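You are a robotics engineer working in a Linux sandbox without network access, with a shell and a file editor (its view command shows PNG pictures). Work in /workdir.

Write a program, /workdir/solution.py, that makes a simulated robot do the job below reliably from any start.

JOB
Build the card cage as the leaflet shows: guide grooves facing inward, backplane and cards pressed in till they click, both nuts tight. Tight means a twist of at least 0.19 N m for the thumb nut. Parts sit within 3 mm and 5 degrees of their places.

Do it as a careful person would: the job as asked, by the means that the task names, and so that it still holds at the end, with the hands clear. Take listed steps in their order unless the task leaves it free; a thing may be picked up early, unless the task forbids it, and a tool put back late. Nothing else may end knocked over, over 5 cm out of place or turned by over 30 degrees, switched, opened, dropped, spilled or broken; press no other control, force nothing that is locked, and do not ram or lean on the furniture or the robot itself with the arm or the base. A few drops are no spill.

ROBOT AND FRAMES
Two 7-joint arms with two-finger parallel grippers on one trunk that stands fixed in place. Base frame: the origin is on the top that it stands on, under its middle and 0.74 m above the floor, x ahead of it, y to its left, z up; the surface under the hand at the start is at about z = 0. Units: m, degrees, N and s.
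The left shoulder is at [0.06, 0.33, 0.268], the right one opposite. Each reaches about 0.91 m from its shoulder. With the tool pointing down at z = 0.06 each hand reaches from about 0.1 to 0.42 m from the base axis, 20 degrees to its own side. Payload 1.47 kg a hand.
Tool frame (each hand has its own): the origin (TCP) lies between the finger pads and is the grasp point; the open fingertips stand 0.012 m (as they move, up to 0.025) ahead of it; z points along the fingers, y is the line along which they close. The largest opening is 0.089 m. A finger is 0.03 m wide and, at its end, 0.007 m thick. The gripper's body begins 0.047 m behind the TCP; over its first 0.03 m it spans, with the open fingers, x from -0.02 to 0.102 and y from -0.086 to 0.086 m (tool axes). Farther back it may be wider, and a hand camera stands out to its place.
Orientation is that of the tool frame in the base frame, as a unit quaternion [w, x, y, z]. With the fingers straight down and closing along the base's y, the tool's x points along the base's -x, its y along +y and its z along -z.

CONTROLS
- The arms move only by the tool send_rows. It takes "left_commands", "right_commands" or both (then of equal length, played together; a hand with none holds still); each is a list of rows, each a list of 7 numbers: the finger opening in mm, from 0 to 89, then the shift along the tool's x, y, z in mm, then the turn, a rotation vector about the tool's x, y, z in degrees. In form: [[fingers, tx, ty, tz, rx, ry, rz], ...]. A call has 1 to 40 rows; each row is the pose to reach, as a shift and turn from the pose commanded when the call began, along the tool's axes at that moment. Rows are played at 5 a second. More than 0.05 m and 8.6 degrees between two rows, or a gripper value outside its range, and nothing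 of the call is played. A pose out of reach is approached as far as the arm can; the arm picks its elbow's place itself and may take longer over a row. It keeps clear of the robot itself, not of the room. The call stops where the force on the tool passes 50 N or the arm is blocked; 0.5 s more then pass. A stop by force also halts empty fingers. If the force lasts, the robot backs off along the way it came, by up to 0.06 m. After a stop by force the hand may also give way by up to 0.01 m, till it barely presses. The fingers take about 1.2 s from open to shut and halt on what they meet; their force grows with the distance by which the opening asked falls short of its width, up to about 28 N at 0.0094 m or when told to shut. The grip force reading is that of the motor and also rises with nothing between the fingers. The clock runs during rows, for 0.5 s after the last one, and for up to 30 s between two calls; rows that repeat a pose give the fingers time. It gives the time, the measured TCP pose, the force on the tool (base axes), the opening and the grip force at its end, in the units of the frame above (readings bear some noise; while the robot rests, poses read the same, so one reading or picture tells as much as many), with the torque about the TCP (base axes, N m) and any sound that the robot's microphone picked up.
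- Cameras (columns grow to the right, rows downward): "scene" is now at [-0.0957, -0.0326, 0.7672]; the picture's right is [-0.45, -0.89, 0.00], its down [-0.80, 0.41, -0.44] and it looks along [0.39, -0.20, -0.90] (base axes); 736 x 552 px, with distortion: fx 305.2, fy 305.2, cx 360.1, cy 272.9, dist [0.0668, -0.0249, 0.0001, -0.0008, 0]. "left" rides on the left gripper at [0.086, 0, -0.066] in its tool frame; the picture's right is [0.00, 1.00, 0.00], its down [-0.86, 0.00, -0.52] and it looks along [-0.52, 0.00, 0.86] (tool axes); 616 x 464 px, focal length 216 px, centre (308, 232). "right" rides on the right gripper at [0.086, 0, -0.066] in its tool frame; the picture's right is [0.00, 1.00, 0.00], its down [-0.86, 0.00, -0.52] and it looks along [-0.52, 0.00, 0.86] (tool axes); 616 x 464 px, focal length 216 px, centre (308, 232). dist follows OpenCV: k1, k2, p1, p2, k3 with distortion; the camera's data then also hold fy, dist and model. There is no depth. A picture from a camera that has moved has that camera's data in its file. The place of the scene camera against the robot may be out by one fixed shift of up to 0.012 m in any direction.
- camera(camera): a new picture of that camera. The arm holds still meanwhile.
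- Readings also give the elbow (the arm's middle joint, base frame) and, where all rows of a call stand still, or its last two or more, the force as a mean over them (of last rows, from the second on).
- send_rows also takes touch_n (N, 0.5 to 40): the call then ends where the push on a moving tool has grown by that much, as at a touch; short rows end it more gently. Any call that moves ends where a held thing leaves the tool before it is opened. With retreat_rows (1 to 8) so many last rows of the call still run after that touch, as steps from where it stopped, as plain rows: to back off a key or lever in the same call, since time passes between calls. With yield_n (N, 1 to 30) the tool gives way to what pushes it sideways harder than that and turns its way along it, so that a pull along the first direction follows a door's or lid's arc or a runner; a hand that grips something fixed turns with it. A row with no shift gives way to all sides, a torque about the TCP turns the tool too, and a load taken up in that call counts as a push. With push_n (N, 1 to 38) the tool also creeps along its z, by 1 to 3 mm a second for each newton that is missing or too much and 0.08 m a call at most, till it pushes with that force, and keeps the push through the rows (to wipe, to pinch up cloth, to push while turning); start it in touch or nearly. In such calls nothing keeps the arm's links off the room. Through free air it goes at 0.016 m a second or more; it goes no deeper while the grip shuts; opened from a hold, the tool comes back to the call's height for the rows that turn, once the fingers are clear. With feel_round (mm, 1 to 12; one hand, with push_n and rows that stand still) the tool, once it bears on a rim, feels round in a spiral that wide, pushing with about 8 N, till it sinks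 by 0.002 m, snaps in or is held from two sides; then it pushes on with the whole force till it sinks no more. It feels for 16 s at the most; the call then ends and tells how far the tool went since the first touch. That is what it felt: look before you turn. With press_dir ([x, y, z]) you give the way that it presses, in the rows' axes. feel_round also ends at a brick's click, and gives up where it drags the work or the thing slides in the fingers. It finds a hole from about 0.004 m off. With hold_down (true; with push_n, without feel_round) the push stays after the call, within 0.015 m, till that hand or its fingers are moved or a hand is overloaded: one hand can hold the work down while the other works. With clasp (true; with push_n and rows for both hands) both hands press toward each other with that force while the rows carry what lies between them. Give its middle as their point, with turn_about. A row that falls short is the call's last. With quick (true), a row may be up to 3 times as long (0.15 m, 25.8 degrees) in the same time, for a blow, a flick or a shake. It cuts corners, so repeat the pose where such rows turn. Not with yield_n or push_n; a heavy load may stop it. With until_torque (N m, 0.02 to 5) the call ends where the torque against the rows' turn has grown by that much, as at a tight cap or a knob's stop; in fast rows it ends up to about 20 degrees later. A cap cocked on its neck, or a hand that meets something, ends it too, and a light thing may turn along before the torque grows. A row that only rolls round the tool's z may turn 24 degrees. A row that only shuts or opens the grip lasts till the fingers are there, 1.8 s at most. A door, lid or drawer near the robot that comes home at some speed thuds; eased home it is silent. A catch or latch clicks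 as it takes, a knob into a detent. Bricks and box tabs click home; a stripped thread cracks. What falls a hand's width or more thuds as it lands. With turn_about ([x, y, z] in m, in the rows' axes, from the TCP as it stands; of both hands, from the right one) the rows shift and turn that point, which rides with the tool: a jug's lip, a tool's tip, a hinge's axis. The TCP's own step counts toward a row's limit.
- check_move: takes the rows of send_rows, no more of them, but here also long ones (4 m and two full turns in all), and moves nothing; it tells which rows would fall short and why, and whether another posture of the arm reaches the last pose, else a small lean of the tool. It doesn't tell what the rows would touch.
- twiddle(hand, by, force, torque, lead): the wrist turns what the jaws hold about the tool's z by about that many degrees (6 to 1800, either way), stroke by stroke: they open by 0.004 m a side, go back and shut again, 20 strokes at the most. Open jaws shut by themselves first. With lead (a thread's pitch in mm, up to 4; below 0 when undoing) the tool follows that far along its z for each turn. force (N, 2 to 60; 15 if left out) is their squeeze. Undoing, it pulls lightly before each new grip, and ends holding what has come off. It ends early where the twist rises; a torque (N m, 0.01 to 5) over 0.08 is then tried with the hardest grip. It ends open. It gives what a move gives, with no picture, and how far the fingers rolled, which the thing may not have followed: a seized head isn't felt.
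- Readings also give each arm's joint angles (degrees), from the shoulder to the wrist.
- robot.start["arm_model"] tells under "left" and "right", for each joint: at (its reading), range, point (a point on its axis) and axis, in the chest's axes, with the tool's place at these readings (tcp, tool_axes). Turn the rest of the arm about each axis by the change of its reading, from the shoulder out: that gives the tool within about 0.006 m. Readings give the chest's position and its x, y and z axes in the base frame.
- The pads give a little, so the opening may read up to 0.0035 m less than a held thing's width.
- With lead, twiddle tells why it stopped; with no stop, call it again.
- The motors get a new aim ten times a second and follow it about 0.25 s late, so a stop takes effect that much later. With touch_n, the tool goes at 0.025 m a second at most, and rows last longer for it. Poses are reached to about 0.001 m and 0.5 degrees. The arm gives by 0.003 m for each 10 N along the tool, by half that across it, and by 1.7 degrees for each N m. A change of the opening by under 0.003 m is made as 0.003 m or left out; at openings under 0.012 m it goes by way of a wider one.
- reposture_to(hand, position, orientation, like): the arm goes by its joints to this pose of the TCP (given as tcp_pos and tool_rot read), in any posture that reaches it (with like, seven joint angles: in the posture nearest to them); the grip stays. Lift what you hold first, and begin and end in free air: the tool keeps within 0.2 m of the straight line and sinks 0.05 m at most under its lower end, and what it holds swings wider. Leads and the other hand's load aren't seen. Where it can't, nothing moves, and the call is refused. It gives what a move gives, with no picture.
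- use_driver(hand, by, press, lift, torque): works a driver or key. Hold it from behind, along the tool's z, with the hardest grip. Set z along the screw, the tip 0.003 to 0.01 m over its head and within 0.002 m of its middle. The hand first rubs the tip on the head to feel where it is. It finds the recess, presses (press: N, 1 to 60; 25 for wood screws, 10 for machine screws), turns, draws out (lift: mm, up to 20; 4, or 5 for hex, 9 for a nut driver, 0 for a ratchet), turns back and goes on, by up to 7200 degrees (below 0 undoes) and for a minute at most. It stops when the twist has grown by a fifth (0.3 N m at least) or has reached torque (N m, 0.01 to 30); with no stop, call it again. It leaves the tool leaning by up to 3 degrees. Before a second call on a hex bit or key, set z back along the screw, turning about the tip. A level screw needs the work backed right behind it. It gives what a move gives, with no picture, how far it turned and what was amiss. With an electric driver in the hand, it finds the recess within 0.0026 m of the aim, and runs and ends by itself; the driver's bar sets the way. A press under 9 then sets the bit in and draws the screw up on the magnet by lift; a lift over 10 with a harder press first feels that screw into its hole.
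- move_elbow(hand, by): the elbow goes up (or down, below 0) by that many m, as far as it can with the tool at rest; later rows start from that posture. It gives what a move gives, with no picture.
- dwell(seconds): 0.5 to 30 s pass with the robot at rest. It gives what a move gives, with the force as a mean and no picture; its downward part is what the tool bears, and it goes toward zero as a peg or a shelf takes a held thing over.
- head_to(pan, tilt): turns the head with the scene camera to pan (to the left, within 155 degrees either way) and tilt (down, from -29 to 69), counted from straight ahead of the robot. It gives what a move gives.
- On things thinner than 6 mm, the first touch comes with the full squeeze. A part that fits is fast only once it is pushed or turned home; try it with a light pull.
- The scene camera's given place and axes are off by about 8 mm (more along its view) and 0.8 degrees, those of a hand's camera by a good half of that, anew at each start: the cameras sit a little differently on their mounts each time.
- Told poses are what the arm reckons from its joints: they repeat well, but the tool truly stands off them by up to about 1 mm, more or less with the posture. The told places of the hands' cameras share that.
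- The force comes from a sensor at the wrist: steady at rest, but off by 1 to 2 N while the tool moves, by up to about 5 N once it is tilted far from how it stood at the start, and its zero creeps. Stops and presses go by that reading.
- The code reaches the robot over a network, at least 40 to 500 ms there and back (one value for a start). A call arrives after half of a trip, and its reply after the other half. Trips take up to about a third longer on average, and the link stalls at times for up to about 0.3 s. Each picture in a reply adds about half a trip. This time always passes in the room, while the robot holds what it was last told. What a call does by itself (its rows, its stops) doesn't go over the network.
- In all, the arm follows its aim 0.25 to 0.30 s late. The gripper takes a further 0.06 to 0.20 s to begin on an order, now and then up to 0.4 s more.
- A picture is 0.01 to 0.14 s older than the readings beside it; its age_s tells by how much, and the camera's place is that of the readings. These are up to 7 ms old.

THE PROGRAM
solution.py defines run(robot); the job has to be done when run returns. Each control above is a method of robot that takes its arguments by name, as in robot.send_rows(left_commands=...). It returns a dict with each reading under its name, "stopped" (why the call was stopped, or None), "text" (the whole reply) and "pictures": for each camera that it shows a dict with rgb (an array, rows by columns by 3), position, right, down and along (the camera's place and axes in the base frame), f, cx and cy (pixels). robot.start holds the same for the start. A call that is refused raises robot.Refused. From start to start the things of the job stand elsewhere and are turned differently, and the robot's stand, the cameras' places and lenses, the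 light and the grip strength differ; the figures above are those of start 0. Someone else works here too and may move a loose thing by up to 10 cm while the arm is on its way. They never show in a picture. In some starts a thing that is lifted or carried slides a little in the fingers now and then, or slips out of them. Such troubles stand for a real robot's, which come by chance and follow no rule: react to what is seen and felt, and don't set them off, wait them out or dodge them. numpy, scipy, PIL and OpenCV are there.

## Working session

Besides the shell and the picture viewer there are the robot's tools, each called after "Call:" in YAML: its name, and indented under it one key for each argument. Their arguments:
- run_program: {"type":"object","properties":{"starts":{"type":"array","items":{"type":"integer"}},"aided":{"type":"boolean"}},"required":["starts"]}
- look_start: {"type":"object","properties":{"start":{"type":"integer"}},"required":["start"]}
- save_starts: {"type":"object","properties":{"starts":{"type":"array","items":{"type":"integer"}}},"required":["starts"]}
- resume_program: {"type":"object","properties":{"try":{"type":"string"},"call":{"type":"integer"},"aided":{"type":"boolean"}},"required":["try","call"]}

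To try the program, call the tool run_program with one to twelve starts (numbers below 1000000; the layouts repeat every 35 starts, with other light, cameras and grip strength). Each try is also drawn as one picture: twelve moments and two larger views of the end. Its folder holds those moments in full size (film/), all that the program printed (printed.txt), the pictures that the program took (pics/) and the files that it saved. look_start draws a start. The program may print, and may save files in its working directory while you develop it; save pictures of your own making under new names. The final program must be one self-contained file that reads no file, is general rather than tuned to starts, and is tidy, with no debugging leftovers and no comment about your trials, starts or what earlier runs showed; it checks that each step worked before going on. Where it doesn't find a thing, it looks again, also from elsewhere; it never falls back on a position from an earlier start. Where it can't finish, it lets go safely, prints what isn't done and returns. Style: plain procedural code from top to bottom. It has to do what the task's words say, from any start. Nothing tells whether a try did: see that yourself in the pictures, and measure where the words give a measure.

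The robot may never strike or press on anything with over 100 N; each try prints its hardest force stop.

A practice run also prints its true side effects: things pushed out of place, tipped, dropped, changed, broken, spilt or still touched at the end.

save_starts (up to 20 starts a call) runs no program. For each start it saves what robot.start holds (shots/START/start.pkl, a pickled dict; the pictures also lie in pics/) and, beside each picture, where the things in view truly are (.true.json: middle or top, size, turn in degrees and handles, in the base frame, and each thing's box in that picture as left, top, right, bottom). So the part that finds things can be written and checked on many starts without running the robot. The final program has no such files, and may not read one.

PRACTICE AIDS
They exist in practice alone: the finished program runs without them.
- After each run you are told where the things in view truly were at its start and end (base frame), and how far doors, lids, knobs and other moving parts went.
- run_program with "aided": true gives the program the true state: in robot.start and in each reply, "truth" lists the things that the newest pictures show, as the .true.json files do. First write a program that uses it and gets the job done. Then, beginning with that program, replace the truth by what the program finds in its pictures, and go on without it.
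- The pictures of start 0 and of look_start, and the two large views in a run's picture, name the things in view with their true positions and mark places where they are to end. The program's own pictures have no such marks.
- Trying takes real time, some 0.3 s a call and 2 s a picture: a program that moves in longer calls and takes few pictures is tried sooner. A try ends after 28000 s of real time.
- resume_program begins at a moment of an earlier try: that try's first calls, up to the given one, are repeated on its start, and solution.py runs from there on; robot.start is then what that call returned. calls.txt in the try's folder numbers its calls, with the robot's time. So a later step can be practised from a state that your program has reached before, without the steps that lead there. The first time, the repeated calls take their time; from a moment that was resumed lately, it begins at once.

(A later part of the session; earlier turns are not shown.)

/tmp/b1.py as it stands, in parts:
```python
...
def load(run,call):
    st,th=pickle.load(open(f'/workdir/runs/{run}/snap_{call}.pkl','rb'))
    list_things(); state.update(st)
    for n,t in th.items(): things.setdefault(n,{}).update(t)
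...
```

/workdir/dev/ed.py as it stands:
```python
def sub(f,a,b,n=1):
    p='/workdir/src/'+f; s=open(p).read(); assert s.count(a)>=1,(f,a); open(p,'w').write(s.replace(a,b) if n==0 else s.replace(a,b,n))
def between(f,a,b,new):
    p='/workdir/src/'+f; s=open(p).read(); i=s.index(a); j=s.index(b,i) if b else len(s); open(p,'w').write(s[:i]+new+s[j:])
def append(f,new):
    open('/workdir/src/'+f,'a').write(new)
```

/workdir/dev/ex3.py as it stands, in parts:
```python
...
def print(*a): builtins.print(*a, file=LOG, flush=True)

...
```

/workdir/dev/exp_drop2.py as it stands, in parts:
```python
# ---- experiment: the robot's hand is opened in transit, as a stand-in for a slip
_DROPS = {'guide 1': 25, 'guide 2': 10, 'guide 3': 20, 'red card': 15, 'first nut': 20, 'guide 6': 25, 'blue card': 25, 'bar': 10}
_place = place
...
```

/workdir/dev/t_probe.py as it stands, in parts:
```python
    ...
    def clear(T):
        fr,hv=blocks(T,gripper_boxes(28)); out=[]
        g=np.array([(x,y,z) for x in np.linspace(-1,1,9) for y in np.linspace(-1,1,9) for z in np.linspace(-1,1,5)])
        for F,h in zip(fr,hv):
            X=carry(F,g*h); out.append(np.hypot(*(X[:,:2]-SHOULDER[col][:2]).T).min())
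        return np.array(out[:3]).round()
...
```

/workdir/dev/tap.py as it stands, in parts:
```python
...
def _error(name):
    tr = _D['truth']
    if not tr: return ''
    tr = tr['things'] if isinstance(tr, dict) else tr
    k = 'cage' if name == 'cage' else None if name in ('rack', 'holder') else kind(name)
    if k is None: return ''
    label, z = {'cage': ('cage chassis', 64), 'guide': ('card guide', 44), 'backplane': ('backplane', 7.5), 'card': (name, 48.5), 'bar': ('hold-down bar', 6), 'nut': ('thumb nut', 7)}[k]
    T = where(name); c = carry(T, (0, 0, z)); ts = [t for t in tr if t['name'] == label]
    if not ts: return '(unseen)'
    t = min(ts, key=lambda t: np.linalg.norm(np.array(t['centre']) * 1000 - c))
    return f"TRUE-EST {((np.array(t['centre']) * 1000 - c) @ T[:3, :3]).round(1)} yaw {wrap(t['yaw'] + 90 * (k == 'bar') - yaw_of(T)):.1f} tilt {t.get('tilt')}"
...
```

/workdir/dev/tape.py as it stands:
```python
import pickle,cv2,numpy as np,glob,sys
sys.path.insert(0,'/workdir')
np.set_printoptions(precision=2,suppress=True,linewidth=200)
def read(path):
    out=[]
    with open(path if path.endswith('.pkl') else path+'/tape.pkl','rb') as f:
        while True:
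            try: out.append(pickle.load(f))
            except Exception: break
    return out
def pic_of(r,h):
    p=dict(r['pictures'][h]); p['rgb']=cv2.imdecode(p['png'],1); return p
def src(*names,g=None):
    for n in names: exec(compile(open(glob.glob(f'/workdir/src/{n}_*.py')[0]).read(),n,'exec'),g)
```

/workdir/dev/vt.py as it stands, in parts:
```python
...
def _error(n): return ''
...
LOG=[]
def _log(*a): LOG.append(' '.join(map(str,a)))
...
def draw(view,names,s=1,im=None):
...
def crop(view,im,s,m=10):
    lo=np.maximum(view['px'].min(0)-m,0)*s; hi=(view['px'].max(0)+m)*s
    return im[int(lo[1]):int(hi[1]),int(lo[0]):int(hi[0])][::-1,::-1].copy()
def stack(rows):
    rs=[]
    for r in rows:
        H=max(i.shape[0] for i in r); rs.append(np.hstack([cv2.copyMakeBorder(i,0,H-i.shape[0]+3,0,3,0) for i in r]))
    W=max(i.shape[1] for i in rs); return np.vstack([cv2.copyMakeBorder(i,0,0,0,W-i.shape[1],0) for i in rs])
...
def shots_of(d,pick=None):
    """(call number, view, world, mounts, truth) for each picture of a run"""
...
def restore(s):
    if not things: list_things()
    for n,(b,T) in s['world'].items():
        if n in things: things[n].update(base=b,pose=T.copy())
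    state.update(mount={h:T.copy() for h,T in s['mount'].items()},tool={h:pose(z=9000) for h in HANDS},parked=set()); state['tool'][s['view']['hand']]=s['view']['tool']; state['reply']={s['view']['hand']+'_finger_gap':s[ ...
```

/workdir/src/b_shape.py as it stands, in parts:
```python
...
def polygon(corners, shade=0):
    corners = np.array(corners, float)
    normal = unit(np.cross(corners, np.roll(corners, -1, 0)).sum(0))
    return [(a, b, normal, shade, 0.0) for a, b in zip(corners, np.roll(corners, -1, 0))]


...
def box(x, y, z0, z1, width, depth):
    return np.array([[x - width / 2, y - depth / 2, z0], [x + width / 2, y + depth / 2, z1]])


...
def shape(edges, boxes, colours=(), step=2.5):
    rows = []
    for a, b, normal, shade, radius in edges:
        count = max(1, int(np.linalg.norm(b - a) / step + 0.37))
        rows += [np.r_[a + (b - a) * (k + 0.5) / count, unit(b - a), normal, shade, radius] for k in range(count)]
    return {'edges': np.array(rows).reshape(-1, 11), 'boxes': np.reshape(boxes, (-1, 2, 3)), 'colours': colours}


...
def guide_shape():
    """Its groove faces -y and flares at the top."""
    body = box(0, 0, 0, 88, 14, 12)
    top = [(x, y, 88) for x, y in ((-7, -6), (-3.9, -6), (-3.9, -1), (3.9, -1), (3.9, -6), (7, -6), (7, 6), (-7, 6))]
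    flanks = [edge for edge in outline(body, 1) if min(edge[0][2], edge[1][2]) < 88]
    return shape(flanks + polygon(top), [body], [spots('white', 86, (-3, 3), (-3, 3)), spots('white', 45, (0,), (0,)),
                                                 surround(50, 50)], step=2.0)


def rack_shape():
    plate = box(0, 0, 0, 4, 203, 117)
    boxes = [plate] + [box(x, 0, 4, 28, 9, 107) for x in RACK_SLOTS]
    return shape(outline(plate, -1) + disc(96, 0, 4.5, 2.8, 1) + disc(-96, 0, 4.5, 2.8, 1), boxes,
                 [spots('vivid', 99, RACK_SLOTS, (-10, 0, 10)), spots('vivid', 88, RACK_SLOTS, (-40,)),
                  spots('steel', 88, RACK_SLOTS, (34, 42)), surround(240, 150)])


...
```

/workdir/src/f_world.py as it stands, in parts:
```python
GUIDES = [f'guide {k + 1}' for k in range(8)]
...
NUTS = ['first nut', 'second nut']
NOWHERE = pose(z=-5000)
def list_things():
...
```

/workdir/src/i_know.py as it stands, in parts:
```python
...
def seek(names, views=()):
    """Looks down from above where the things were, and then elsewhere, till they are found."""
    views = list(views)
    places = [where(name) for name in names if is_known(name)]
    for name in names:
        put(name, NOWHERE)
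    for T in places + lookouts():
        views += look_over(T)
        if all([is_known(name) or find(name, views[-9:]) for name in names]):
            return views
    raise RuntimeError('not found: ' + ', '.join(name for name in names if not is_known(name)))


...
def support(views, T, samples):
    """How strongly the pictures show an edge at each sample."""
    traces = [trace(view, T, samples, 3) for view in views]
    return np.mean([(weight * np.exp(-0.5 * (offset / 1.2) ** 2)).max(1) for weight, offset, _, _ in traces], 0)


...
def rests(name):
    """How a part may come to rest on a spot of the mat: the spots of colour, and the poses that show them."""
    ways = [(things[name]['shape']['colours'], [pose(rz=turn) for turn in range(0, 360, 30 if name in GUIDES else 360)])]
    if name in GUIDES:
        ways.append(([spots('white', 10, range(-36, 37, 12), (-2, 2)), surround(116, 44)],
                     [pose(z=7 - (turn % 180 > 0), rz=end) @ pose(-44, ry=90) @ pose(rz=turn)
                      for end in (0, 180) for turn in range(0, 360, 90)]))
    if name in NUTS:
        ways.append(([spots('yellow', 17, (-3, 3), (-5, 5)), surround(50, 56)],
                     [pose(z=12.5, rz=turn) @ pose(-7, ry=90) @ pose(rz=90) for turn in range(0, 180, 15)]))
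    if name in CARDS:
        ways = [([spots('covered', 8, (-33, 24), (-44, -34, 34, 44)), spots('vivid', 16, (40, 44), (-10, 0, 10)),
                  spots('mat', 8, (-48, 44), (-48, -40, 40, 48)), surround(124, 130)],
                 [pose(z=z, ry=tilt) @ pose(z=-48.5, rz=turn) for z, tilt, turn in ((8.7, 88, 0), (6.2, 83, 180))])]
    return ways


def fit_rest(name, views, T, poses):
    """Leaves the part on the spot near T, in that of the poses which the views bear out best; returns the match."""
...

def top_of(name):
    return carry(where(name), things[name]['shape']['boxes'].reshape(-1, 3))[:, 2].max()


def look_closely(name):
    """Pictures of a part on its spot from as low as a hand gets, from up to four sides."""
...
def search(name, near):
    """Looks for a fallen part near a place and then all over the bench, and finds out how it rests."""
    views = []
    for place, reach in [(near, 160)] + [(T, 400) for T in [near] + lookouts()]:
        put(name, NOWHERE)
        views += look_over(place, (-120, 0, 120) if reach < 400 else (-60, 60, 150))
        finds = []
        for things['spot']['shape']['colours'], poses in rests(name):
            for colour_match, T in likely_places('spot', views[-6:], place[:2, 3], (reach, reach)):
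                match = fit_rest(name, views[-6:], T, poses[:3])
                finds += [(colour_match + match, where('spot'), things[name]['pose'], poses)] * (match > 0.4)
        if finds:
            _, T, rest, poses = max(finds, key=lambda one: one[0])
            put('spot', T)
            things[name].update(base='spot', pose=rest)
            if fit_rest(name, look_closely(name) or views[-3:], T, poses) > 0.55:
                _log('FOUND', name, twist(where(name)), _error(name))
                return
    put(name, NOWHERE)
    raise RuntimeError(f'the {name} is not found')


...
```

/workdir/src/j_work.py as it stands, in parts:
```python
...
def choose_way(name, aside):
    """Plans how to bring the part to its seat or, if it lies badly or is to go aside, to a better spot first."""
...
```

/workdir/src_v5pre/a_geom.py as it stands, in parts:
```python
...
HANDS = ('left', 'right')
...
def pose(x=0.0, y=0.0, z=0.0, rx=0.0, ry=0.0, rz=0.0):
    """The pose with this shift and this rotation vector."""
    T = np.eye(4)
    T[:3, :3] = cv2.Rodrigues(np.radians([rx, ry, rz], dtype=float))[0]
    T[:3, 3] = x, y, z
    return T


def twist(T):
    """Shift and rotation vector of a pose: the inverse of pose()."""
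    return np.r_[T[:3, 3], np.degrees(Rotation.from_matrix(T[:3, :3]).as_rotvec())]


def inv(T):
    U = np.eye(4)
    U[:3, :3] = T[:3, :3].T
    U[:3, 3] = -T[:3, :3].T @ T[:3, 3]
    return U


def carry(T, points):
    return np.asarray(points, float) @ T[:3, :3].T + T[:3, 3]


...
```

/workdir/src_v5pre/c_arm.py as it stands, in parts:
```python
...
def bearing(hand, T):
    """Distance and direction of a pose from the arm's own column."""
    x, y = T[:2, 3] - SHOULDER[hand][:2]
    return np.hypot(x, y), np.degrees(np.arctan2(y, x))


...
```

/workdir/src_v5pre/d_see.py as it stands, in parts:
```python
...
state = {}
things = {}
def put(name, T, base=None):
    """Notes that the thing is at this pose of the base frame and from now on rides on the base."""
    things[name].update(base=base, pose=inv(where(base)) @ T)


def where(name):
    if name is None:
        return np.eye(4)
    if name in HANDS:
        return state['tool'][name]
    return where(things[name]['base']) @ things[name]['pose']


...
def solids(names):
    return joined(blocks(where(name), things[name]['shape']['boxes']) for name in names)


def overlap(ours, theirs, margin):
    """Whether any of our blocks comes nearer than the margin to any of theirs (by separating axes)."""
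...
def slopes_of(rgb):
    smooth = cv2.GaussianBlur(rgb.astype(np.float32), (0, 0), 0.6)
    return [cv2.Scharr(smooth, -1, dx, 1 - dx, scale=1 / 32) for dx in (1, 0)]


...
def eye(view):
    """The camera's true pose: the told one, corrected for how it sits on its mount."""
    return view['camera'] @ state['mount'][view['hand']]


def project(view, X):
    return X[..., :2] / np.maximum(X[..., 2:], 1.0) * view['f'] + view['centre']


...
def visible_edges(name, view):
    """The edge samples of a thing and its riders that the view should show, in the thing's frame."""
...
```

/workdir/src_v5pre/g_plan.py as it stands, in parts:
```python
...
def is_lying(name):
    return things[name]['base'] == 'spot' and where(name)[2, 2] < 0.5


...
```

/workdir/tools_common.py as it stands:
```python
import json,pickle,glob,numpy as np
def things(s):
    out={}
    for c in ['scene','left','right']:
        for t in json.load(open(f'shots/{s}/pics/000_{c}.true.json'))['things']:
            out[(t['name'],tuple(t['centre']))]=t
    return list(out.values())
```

```bash
cd /workdir && sed -i "s/None if name in ('rack', 'holder')/None if name in ('rack', 'holder', 'spot')/" dev/tap.py && for s in 1 7 12 20; do echo == $s; grep -A400 DROPPED runs/026_start$s/log.txt | grep -v '^  \[' | head -24 | cut -c1-190; done
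```

```text
== 1
DROPPED guide 1 [180. -80.]
TROUBLE guide 1 dropped for the experiment
LOST guide 1 [ 266.91 -146.96  150.89    1.2    -8.27   -3.56]
   refit holder 0.85 [ 0.1  -0.18 -0.01 -0.    0.    0.11] 
   refit holder 0.88 [-0.02 -0.11  0.09 -0.    0.   -0.04] 
   refit holder 0.85 [-0.29 -0.2  -0.15 -0.   -0.    0.05] 
   locate guide 1 holder 0.09 [-0.28 -0.99 -0.2   1.45 -0.31 -0.04] TRUE-EST [40.3  2.8  0.2] yaw 0.0 tilt 0
   locate guide 1 holder 0.03 [-0.19  8.16  1.18 -9.91  0.06 -0.01] TRUE-EST [ 39.9 -14.8  -2.8] yaw -0.0 tilt 0
   locate guide 1 holder 0.14 [ -6.65 -11.39  17.81   3.92  -7.    -0.07] TRUE-EST [  9.8 -38.1 -15.7] yaw -180.0 tilt 0
   refit cage 0.88 [ 0.12 -0.36  0.68  0.    0.    0.02] TRUE-EST [-0.6 -0.2 -0.7] yaw -0.3 tilt 0
   refit cage 0.82 [-0.4   0.04  0.14 -0.   -0.   -0.13] TRUE-EST [-0.2 -0.2 -0.9] yaw -0.2 tilt 0
   refit cage 0.78 [ 0.44 -0.22  0.03  0.    0.    0.07] TRUE-EST [-0.7 -0.  -0.9] yaw -0.3 tilt 0
   locate guide 1 cage 0.3 [-0.71 -1.73  0.4   1.56 -1.2  -0.2 ] TRUE-EST [ 78.3 180.9 -12.9] yaw 95.9 tilt 0
   locate guide 1 cage 0.3 [ 1.47 -1.92 -9.19  1.28  1.89 -0.26] TRUE-EST [ 73.7 181.2   1.7] yaw 96.0 tilt 0
   locate guide 1 cage 0.17 [  6.6   -0.32 -19.82  -0.05   8.28   0.12] TRUE-EST [117.2 143.4  31.7] yaw -84.4 tilt 0
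   rest guide 1 [0.26 0.19 0.35] [ 286.91 -118.96 -160.  ]
   rest guide 1 [0.16 0.18 0.38] [ 286.91 -118.96   20.  ]
   rest guide 1 [0.18 0.4  0.35] [ 286.91 -118.96   55.  ]
   rest guide 1 [0.19 0.33 0.22] [ 286.91 -118.96 -125.  ]
   rest guide 1 [0.28 0.25 0.18] [ 286.91 -118.96  160.  ]
   rest guide 1 [0.54 0.95 0.55] [ 290.91 -126.96  175.  ]
   rest guide 1 [0.52 0.94 0.52] [ 290.91 -126.96   -5.  ]
   rest guide 1 [0.56 0.86 0.54 0.85 0.56 0.87 0.56 0.85] [ 292.69 -126.89 -178.73]
FOUND guide 1 [ 248.69 -128.11    6.09   68.62   70.05   70.18] TRUE-EST [ 0.2 -0.2 -0.7] yaw -0.1 tilt 90
== 7
DROPPED guide 1 [140. 620.]
TROUBLE guide 1 dropped for the experiment
LOST guide 1 [177.21 538.7  150.55  10.57  -1.56 144.2 ]
   refit holder 0.73 [-0.42 -0.07  0.52 -0.   -0.    0.22] 
   refit holder 0.81 [-0.07  0.27 -0.25  0.    0.   -0.1 ] 
   refit holder 0.83 [-0.07 -0.41  0.43  0.    0.   -0.04] 
   locate guide 1 holder 0.18 [-1.05  0.63  0.28 -0.95 -1.74  0.04] TRUE-EST [43.6 -1.6 -1.2] yaw 0.0 tilt 0
   locate guide 1 holder 0.14 [-2.47  3.88  0.74 -9.34 -1.24 -0.18] TRUE-EST [ 44.6 -10.9  -2.5] yaw 0.2 tilt 0
   locate guide 1 holder 0.13 [-2.89  3.31  1.1  -9.83 -0.94  0.01] TRUE-EST [ 44.8 -10.8  -2.7] yaw 0.1 tilt 0
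   refit cage 0.78 [ 0.23 -0.05  0.05  0.   -0.   -0.04] TRUE-EST [ 0.2  0.9 -0. ] yaw 0.5 tilt 0
   refit cage 0.84 [-0.45 -0.19  0.72 -0.    0.   -0.05] TRUE-EST [ 0.6  1.1 -0.8] yaw 0.6 tilt 0
   refit cage 0.65 [ 0.19 -0.3  -0.17 -0.   -0.    0.04] TRUE-EST [ 0.4  1.4 -0.6] yaw 0.5 tilt 0
   locate guide 1 cage 0.18 [ 0.71  1.24 -0.17 -1.93  0.66  0.01] TRUE-EST [146.1 155.8   1.5] yaw -93.5 tilt 0
   locate guide 1 cage 0.16 [ 0.1   0.3   0.48 -1.   -0.26 -0.07] TRUE-EST [147.2 157.7  -4. ] yaw -93.4 tilt 0
   locate guide 1 cage 0.28 [-3.64 -8.44 -6.21  7.39 -0.04 -0.33] TRUE-EST [150.  172.1 -21.4] yaw -93.2 tilt 0
   rest guide 1 [0.1  0.19 0.11] [125.21 582.7  -45.  ]
   rest guide 1 [0.1  0.19 0.08] [125.21 582.7  135.  ]
   rest guide 1 [0.11 0.18 0.07] [125.21 582.7   45.  ]
   rest guide 1 [0.14 0.19 0.1 ] [ 125.21  582.7  -135.  ]
   rest guide 1 [0.16 0.11 0.12] [125.21 582.7  165.  ]
   rest guide 1 [0.85 0.7  0.85] [113.21 598.7  155.  ]
   rest guide 1 [0.82 0.63 0.81] [113.21 598.7  -25.  ]
   rest guide 1 [0.91 0.67 0.89 0.67 0.89 0.67 0.89 0.69] [110.49 601.15 155.13]
FOUND guide 1 [ 150.4   583.06    6.51 -113.48   25.1   113.58] TRUE-EST [-0.5 -0.6 -0.3] yaw -97.2 tilt 90
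== 12
DROPPED guide 1 [340. 420.]
TROUBLE guide 1 dropped for the experiment
LOST guide 1 [277.22 511.56 150.58   7.39  -5.34  87.75]
   refit holder 0.78 [-0.24 -0.42  0.43  0.    0.    0.08] 
   refit holder 0.75 [-0.42 -0.33  0.48  0.    0.    0.15] 
   refit holder 0.75 [ 0.59  0.35 -0.61 -0.    0.   -0.11] 
   locate guide 1 holder 0.14 [ 0.46 -0.42  0.01  0.91  0.11 -0.09] TRUE-EST [39.4  1.4  0.4] yaw 0.2 tilt 0
   locate guide 1 holder 0.15 [ 1.87  0.06  1.29  1.47 -0.68 -0.33] TRUE-EST [38.6  1.5 -1.5] yaw 0.4 tilt 0
   locate guide 1 holder 0.27 [ 2.73  1.58 -5.01 -2.57 -2.03 -0.36] TRUE-EST [39.  -3.3  3.9] yaw 0.4 tilt 0
   refit cage 0.86 [-0.2  -0.54  1.27  0.    0.    0.03] TRUE-EST [ 0.6  0.  -0.9] yaw -0.1 tilt 0
   refit cage 0.73 [ 0.24 -0.25  0.32  0.   -0.   -0.07] TRUE-EST [ 0.3  0.3 -1.2] yaw -0.0 tilt 0
   refit cage 0.75 [-0.19 -0.11 -0.7  -0.   -0.    0.12] TRUE-EST [ 0.5  0.4 -0.5] yaw -0.1 tilt 0
   locate guide 1 cage 0.2 [-0.57  0.42 -0.32 -0.7  -0.92 -0.02] TRUE-EST [ 83.3 162.   -4.6] yaw 106.9 tilt 0
   locate guide 1 cage 0.22 [-0.63  0.42 -1.65 -0.67 -0.99  0.01] TRUE-EST [ 83.5 162.   -3.4] yaw 106.9 tilt 0
   locate guide 1 cage 0.26 [-1.65 -2.81 -1.9  -2.73 -0.34 -0.06] TRUE-EST [ 83.9 163.7   3.7] yaw 106.9 tilt 0
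   rest guide 1 [0.17 0.16 0.12] [257.22 575.56 -25.  ]
   rest guide 1 [0.11 0.2  0.1 ] [257.22 575.56 155.  ]
   rest guide 1 [0.2  0.16 0.14] [249.22 575.56  25.  ]
   rest guide 1 [0.16 0.17 0.16] [ 249.22  575.56 -155.  ]
   rest guide 1 [0.21 0.18 0.15] [225.22 575.56 175.  ]
   rest guide 1 [0.78 0.68 0.78] [293.22 547.56 -95.  ]
   rest guide 1 [0.8  0.69 0.8 ] [293.22 547.56  85.  ]
   rest guide 1 [0.41 0.33 0.41] [293.22 507.56  90.  ]
   rest guide 1 [0.4  0.33 0.4 ] [293.22 507.56 -90.  ]
== 20
DROPPED guide 1 [540. 380.]
TROUBLE guide 1 dropped for the experiment
LOST guide 1 [445.77 425.36 151.11   6.5   -5.89  75.7 ]
   refit holder 0.85 [-0.12 -0.03  0.19  0.   -0.    0.29] 
   refit holder 0.82 [ 0.62  0.05 -0.28 -0.    0.   -0.25] 
   refit holder 0.87 [-0.64 -0.04  0.34  0.   -0.   -0.04] 
   locate guide 1 holder 0.08 [-0.21 -0.3  -0.11  0.56 -0.28  0.02] TRUE-EST [40.6  1.1  0. ] yaw 0.1 tilt 0
   locate guide 1 holder 0.13 [ 0.38 -3.88  0.28  7.35 -0.93  0.11] TRUE-EST [40.5  9.7 -1.7] yaw 0.0 tilt 0
   locate guide 1 holder 0.07 [  1.78   7.6    0.65 -11.28   0.34   0.1 ] TRUE-EST [ 38.1 -15.7  -2.6] yaw 0.1 tilt 0
   refit cage 0.86 [-0.02 -0.48  0.93  0.    0.    0.04] TRUE-EST [-0.1  0.6 -0.3] yaw -0.5 tilt 0
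   refit cage 0.8 [-0.18  0.18 -0.39  0.   -0.   -0.22] TRUE-EST [0.1 0.4 0.1] yaw -0.2 tilt 0
   refit cage 0.76 [-0.01 -0.27 -0.94 -0.    0.    0.1 ] TRUE-EST [0.1 0.7 1.1] yaw -0.3 tilt 0
   locate guide 1 cage 0.2 [-0.06 -0.19  0.02  0.23  0.04 -0.04] TRUE-EST [-166.4   84.4   -5.4] yaw 0.7 tilt 0
   locate guide 1 cage 0.28 [ 0.65 -0.83 -2.21  0.08  0.38  0.17] TRUE-EST [-167.1   85.5   -3.9] yaw 0.5 tilt 0
   locate guide 1 cage 0.4 [-0.33 -4.18 -5.71 -2.01  1.37 -0.55] TRUE-EST [-168.    85.1   -0.2] yaw 1.2 tilt 0
   rest guide 1 [0.21 0.1  0.12] [473.77 461.36 -95.  ]
   rest guide 1 [0.21 0.1  0.1 ] [473.77 461.36  85.  ]
   rest guide 1 [0.18 0.12 0.11] [473.77 461.36 -10.  ]
   rest guide 1 [0.18 0.11 0.17] [473.77 461.36 170.  ]
   rest guide 1 [0.13 0.14 0.16] [473.77 453.36 135.  ]
   rest guide 1 [0.77 0.51 0.77] [481.77 461.36  90.  ]
   rest guide 1 [0.77 0.59 0.81] [481.77 461.36 -90.  ]
   rest guide 1 [0.82 0.6  0.83 0.6  0.83 0.59 0.82 0.6 ] [485.   463.   -94.63]
FOUND guide 1 [481.28 418.9    7.11 -65.79  71.36  65.71] TRUE-EST [ 0.1 -0.   0.3] yaw -97.1 tilt 90
```

```bash
cd /workdir && cat > /tmp/d1.py <<'E'
import sys; sys.path.insert(0,'/workdir/dev')
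from vt import *
import re
rows=[];D=[]
for s in (1,7,12,20):
    d=f'/workdir/runs/026_start{s}'
    L=open(d+'/log.txt').read().split('\n')
    k=next(i for i,l in enumerate(L) if l.startswith('FOUND') or 'Traceback' in l)
    calls=[]
    j=k-1
    while not L[j].startswith('  ['): j-=1
    while not L[j].startswith('   rest'):
        m=re.match(r'  \[(\d+)\] camera',L[j])
        if m: calls.append(int(m[1]))
        j-=1
    S=shots_of(d,lambda k,r:k in calls)
    print(s,calls,[x['n'] for x in S])
    row=[]
    for x in S:
        restore(x); v=x['view']; draw(v,['spot'],1); 
        row.append(crop(v,cv2.resize(v['rgb'][:,:,::-1],None,fx=2.5,fy=2.5,interpolation=cv2.INTER_CUBIC),2.5))
        print('   ',v['tool'][:3,3].round())
    if row: rows.append(row)
cv2.imwrite('/tmp/o.png',stack(rows))
E
python3 /tmp/d1.py
```

```text
1 [105, 101, 97, 93] [93, 97, 101, 105]
    [ 323. -126.  123.]
    [292. -97.  84.]
    [ 263. -128.   48.]
    [ 293. -158.   48.]
7 [100, 96, 92, 88] [88, 92, 96, 100]
    [138. 588.  50.]
    [123. 628.  50.]
    [ 83. 613.  50.]
    [ 98. 574.  49.]
12 [110, 106, 102, 98] [98, 102, 106, 110]
    [294. 521.  50.]
    [324. 551.  50.]
    [294. 581.  50.]
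    [264. 551.  50.]
20 [115, 111, 107, 103] [103, 107, 111, 115]
    [487. 493.  49.]
    [455. 465.  85.]
    [483. 433.  49.]
    [514. 460.  49.]
```

View /tmp/o.png

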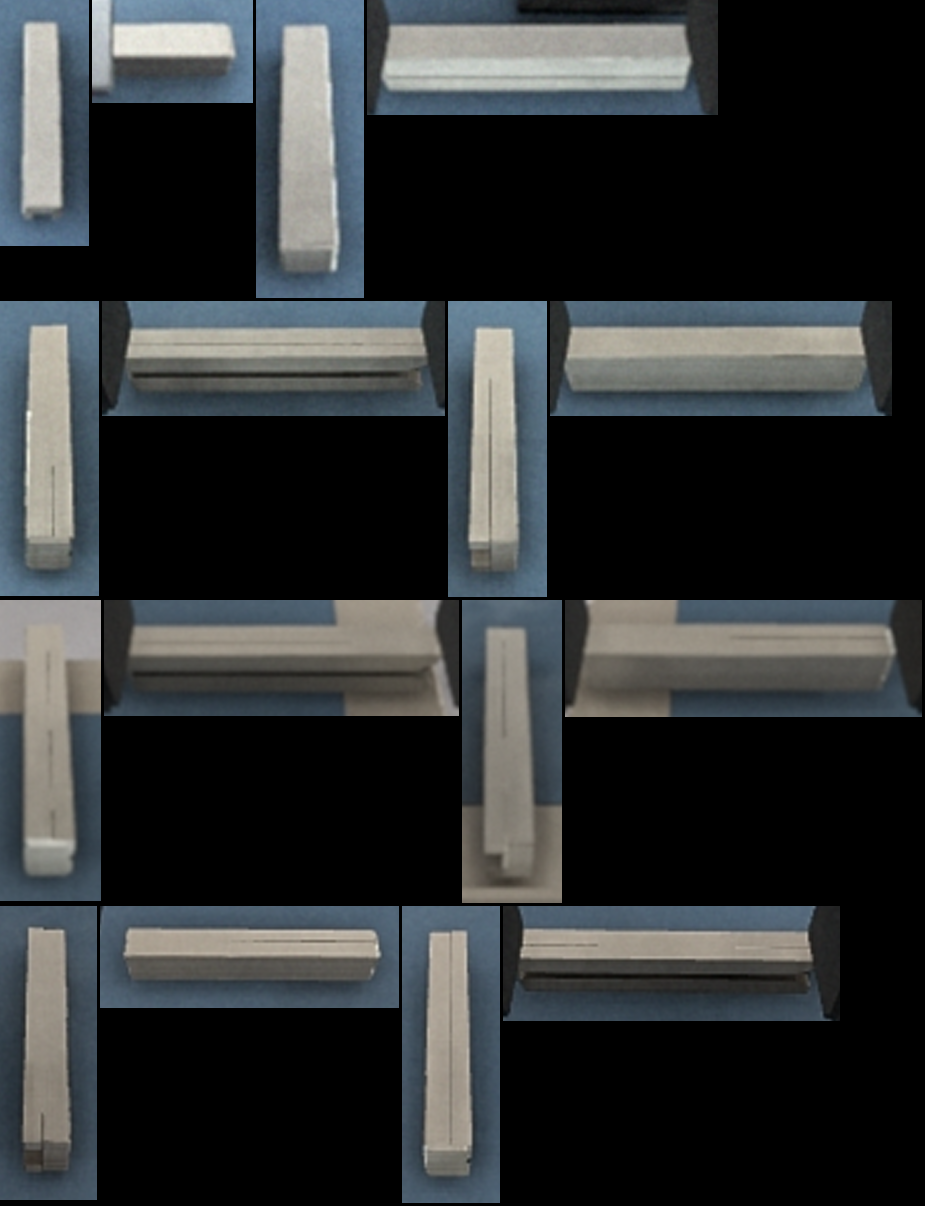

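```bash
cd /workdir && cat > /tmp/d2.py <<'E'
import sys; sys.path.insert(0,'/workdir/dev')
from vt import *
import re
rows=[];D=[]
def close_shots(d):
    L=open(d+'/log.txt').read().split('\n')
    k=next(i for i,l in enumerate(L) if l.startswith('FOUND') or 'Traceback' in l)
    calls=[]; j=k-1
    while not L[j].startswith('  ['): j-=1
    while not L[j].startswith('   rest'):
        m=re.match(r'  \[(\d+)\] camera',L[j])
        if m: calls.append(int(m[1]))
        j-=1
    return shots_of(d,lambda k,r:k in calls)
for s in (1,7,12,20):
    S=close_shots(f'/workdir/runs/026_start{s}'); D.append(S)
    restore(S[0]); V=[x['view'] for x in S]
    fit_rest('guide 1',V,where('spot'),rests('guide 1')[1][1][:2])
    row=[]
    for e in (-1,1):
      for v in V:
        c=carry(where('spot'),(40*e,0,7)); X=carry(inv(eye(v)),c); p=project(v,X); 
        if (carry(inv(where('spot')),eye(v)[:3,3])[0]*e<-50): continue
        r=16*216/X[2]; k=90/r
        M=np.array([[-k,0,90+k*p[0]],[0,-k,90+k*p[1]]]); row.append(cv2.warpAffine(v['rgb'][:,:,::-1].copy(),M,(180,180),flags=cv2.INTER_CUBIC))
    rows.append(row)
for S in D:
    for x in S: del x['view']['slopes']
pickle.dump(D,open('/workdir/dev/close.pkl','wb'))
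cv2.imwrite('/tmp/o.png',stack(rows))
E
python3 /tmp/d2.py
```

```text
(no output)
```

View /tmp/o.png

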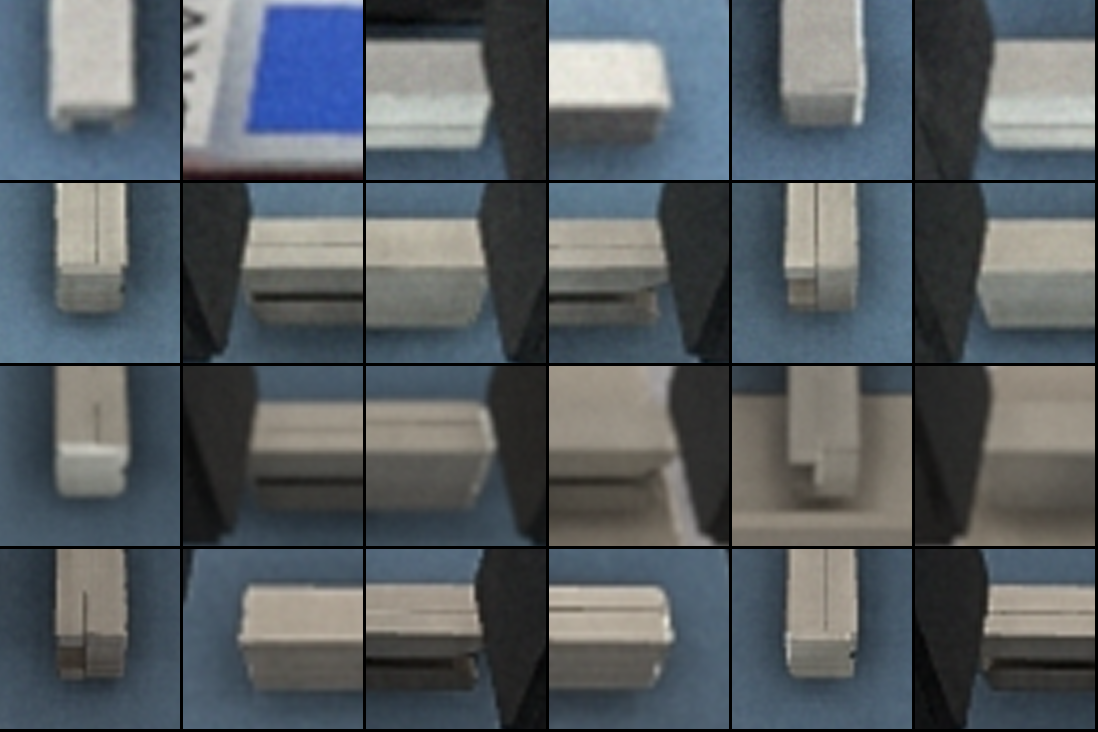

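```bash
cd /workdir && python3 - <<'E'
import sys; sys.path.insert(0,'dev')
from ed import *
sub('b_shape.py','''    """Its groove faces -y and flares at the top."""
''','')
sub('b_shape.py','def rack_shape','''def groove_shape():
    """The groove of a guide alone: it faces -y and flares at the top."""
    face = [(x, -6, z) for x, z in ((3.9, 88), (1.2, 81), (1.2, 0), (-1.2, 0), (-1.2, 81), (-3.9, 88))]
    notch = [(x, y, 88) for x, y in ((-3.9, -6), (-3.9, -1), (3.9, -1), (3.9, -6))]
    edges = [(a, b, np.array([0, -1, 0]), 1, 0.0) for a, b, *_ in polygon(face)[:-1] if a[2] != b[2]]
    edges += [(a, b, np.array([0, 0, 1]), 0, 0.0) for a, b, *_ in polygon(notch)[:-1]]
    return shape(edges, [box(0, 0, 0, 88, 14, 12)], step=1.0)


def rack_shape''')
sub('i_know.py','def top_of','''def find_groove(name, views):
    """Of the poses in which a guide fills the same room, takes that whose groove shows best in the views."""
    def evidence(T):
        things[name]['pose'] = T
        seen = [(view, visible_edges(name, view)) for view in views]
        return sum((support([view], where(name), samples) - 0.2).sum() for view, samples in seen if len(samples[0]))

    whole, ends = things[name]['shape'], [pose()] + [pose(z=88, rx=180)] * is_lying(name)
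    choices = [things[name]['pose'] @ end @ pose(rz=turn) for end in ends for turn in (0, 180)]
    things[name]['shape'] = groove_shape()
    _log('   groove', np.array([evidence(T) for T in choices]))
    things[name].update(pose=max(choices, key=evidence), shape=whole)


def top_of''')
between('i_know.py',"                     [pose(z=7 - (turn % 180 > 0)","    if name in NUTS","""                     [pose(-44, 0, z, ry=90) @ pose(rz=turn) for z, turn in ((7, 0), (6, 90))]))
""")
sub('i_know.py',"range(0, 360, 30 if name in GUIDES else 360)","range(0, 180, 30 if name in GUIDES else 180)")
sub('g_plan.py',"return things[name]['base'] == 'spot' and where(name)[2, 2] < 0.5","return things[name]['base'] == 'spot' and bool(where(name)[2, 2] < 0.5)")
between('i_know.py',"            if fit_rest(name, look_closely","    put(name, NOWHERE)\n    raise","""            close = look_closely(name) or views[-3:]
            if fit_rest(name, close, T, poses) > 0.55:
                if name in GUIDES:
                    find_groove(name, close)
                _log('FOUND', name, twist(where(name)), _error(name))
                return
""")
E
cat > /tmp/d3.py <<'E'
import sys; sys.path.insert(0,'/workdir/dev')
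from vt import *
np.set_printoptions(precision=1,suppress=True,linewidth=200)
D=pickle.load(open('/workdir/dev/close.pkl','rb'))
for S in D:
    for x in S: x['view']['slopes']=slopes_of(x['view']['rgb'])
    restore(S[0]); V=[x['view'] for x in S]; LOG.clear()
    fit_rest('guide 1',V,where('spot'),rests('guide 1')[1][1]); find_groove('guide 1',V)
    print(LOG, things['guide 1']['pose'][:3,1:3].T.round())
E
python3 /tmp/d3.py
```

```text
['   rest guide 1 [0.6 0.9] [ 292.7 -126.9 -178.7]', '   groove [  -2.9 -102.2 -102.1    1.1]'] [[-0. -0.  1.]
 [-1. -0. -0.]]
['   rest guide 1 [0.9 0.7] [110.5 601.1 155.1]', '   groove [107.2 -25.2 -24.8  95. ]'] [[0. 1. 0.]
 [1. 0. 0.]]
['   rest guide 1 [0.8 0.6] [294.4 550.8  89.9]', '   groove [ 84.2 -30.1 -30.7  75.3]'] [[0. 1. 0.]
 [1. 0. 0.]]
['   rest guide 1 [0.8 0.6] [485.  463.  -94.6]', '   groove [-33.   84.8  94.5 -33.5]'] [[ 0. -1.  0.]
 [-1. -0. -0.]]
```

```bash
cd /workdir && cat /tmp/b1.py | head -20; cat > dev/t_lying.py <<'E'
import sys; sys.path.insert(0,'/workdir/dev')
from vt import *
np.set_printoptions(precision=1,suppress=True,linewidth=200)
def load(d,k):
    f=sorted(glob.glob(d+'/snap_*.pkl'),key=lambda f:int(f.split('_')[-1][:-4]))[k]
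    st,th=pickle.load(open(f,'rb')); list_things(); state.update(st)
    for n,t in th.items(): things[n].update(t)
which=sys.argv[1]; rng=np.random.default_rng(int(sys.argv[2])); ok=n=0
for d in sorted(glob.glob('/workdir/runs/02[23]_start*'))[int(sys.argv[2])%2::2]:
  for rep in range(2):
    try: load(d,{'guide':3,'card':10,'nut':14}[which])
    except IndexError: continue
    name={'guide':'guide 3','card':'green card','nut':'first nut'}[which]
    a=where(name)[:2,3]; b=where('cage')[:2,3]; put(name,NOWHERE); room=solids(things)
    poses=rests(name)[-1][1]
    for _ in range(1000):
        p=a+(b-a)*rng.uniform()+rng.normal(size=2)*90
        put('spot',pose(*p,0,rz=rng.uniform(0,360))); things[name].update(base='spot',pose=poses[rng.integers(len(poses))],tried=[])
        if not overlap(solids([name]),room,2) and 60<p[0]<560: break
    t=time.time()
    try: choose_way(name,False); w=state['way']; r=f"{w['hand']} cost {w['cost']:.0f} grip {w['number']} {'relay' if 'relay' in w else ''} {'LYING' if w['goal'][2,2]<0.5 else ''}"; ok+=1
    except RuntimeError: r='NONE'
    n+=1; print(d[-2:],p,[round(bearing(h,where('spot'))[0]) for h in HANDS],r,f'{time.time()-t:.0f}s',flush=True)
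print(which,ok,'of',n)
E
(python3 dev/t_lying.py guide 0 > /tmp/l0.txt & python3 dev/t_lying.py card 1 > /tmp/l1.txt; wait); paste /tmp/l0.txt /tmp/l1.txt | column -t -s$'\t'
```

```text
import sys; sys.path.insert(0,'/workdir/dev')
from vt import *
np.set_printoptions(precision=1,suppress=True,linewidth=200)
def load(run,call):
    st,th=pickle.load(open(f'/workdir/runs/{run}/snap_{call}.pkl','rb'))
    list_things(); state.update(st)
    for n,t in th.items(): things.setdefault(n,{}).update(t)
for c in (45,534,570):
    load('023_start55',c)
    print(c,[(n,twist(where(n))[[0,1,5]]) for n in ('cage','bar',*NUTS,'backplane')])
print([twist(T)[:2] for T in truth(20)['nuts']])bash: column: command not found
```

```bash
cd /workdir && paste /tmp/l0.txt /tmp/l1.txt
```

```text
39 [459.4 403.9] [406, 836] NONE 1s	40 [384.6 277.2] [329, 688] NONE 0s
39 [278.7 467.6] [258, 827] NONE 1s	40 [146.6 180.8] [173, 518] NONE 0s
42 [423.9 550.4] [425, 953] NONE 1s	44 [ 444.3 -198.4] [653, 406] NONE 0s
42 [215.3 376.7] [162, 724] left cost 64 grip 1 relay  0s	44 [224.9 137.7] [253, 496] NONE 0s
45 [213.   22.7] [343, 384] NONE 1s	46 [ 227.8 -165.5] [523, 235] NONE 0s
45 [176.  360.8] [120, 700] NONE 0s	46 [375.2 -21. ] [472, 441] NONE 0s
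47 [138.6 -13.6] [353, 326] NONE 1s	48 [194.3 182.1] [200, 529] NONE 0s
47 [323.1 261.4] [272, 647] right cost 41 grip 0 relay  0s	48 [460.4 150.8] [439, 626] NONE 0s
49 [291.6 586.4] [346, 945] NONE 1s	51 [ 425.5 -174.2] [623, 397] NONE 0s
49 [357.  800.6] [556, 1169] left cost 38 grip 1 relay  0s	51 [ 330.4 -253.6] [643, 281] NONE 0s
52 [354.4 327.6] [294, 720] left cost 50 grip 1 relay  0s	53 [246.5  77.2] [314, 448] NONE 0s
52 [407.8 509.4] [391, 909] left cost 43 grip 1 relay  0s	53 [183.4 152.7] [216, 498] NONE 0s
54 [214.1 -95.1] [452, 281] left cost 38 grip 1 relay  0s	55 [ 218.9 -230.2] [582, 188] left cost 34 grip 2   0s
54 [189.4 -77.2] [427, 284] NONE 0s	55 [412.3 -28.4] [503, 464] right cost 12 grip 0   0s
56 [457.  423.2] [408, 851] NONE 1s	57 [208.6  -0.4] [362, 362] NONE 0s
56 [167.  294.2] [113, 633] NONE 0s	57 [197.1 310.2] [139, 655] NONE 0s
58 [287.6 191.9] [266, 569] NONE 1s	59 [227.8 422.3] [191, 771] NONE 0s
58 [310.7 166.1] [300, 556] NONE 1s	59 [166.  178.8] [185, 520] NONE 0s
60 [256.1 266. ] [206, 627] NONE 1s	61 [ 354.1 -367.5] [757, 296] NONE 0s
60 [444.3 115.7] [440, 589] NONE 1s	61 [410.7 -88.8] [546, 426] NONE 0s
62 [258.  501.2] [262, 854] left cost 50 grip 0 relay  0s	63 [463.6  98.8] [465, 589] NONE 0s
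62 [248.8 463.1] [231, 815] NONE 1s	63 [467.4 119.7] [458, 607] NONE 0s
65 [ 325.7 -193.9] [587, 298] NONE 1s	card 2 of 22
65 [ 245.6 -156.5] [521, 254] NONE 1s	
guide 7 of 24	
```

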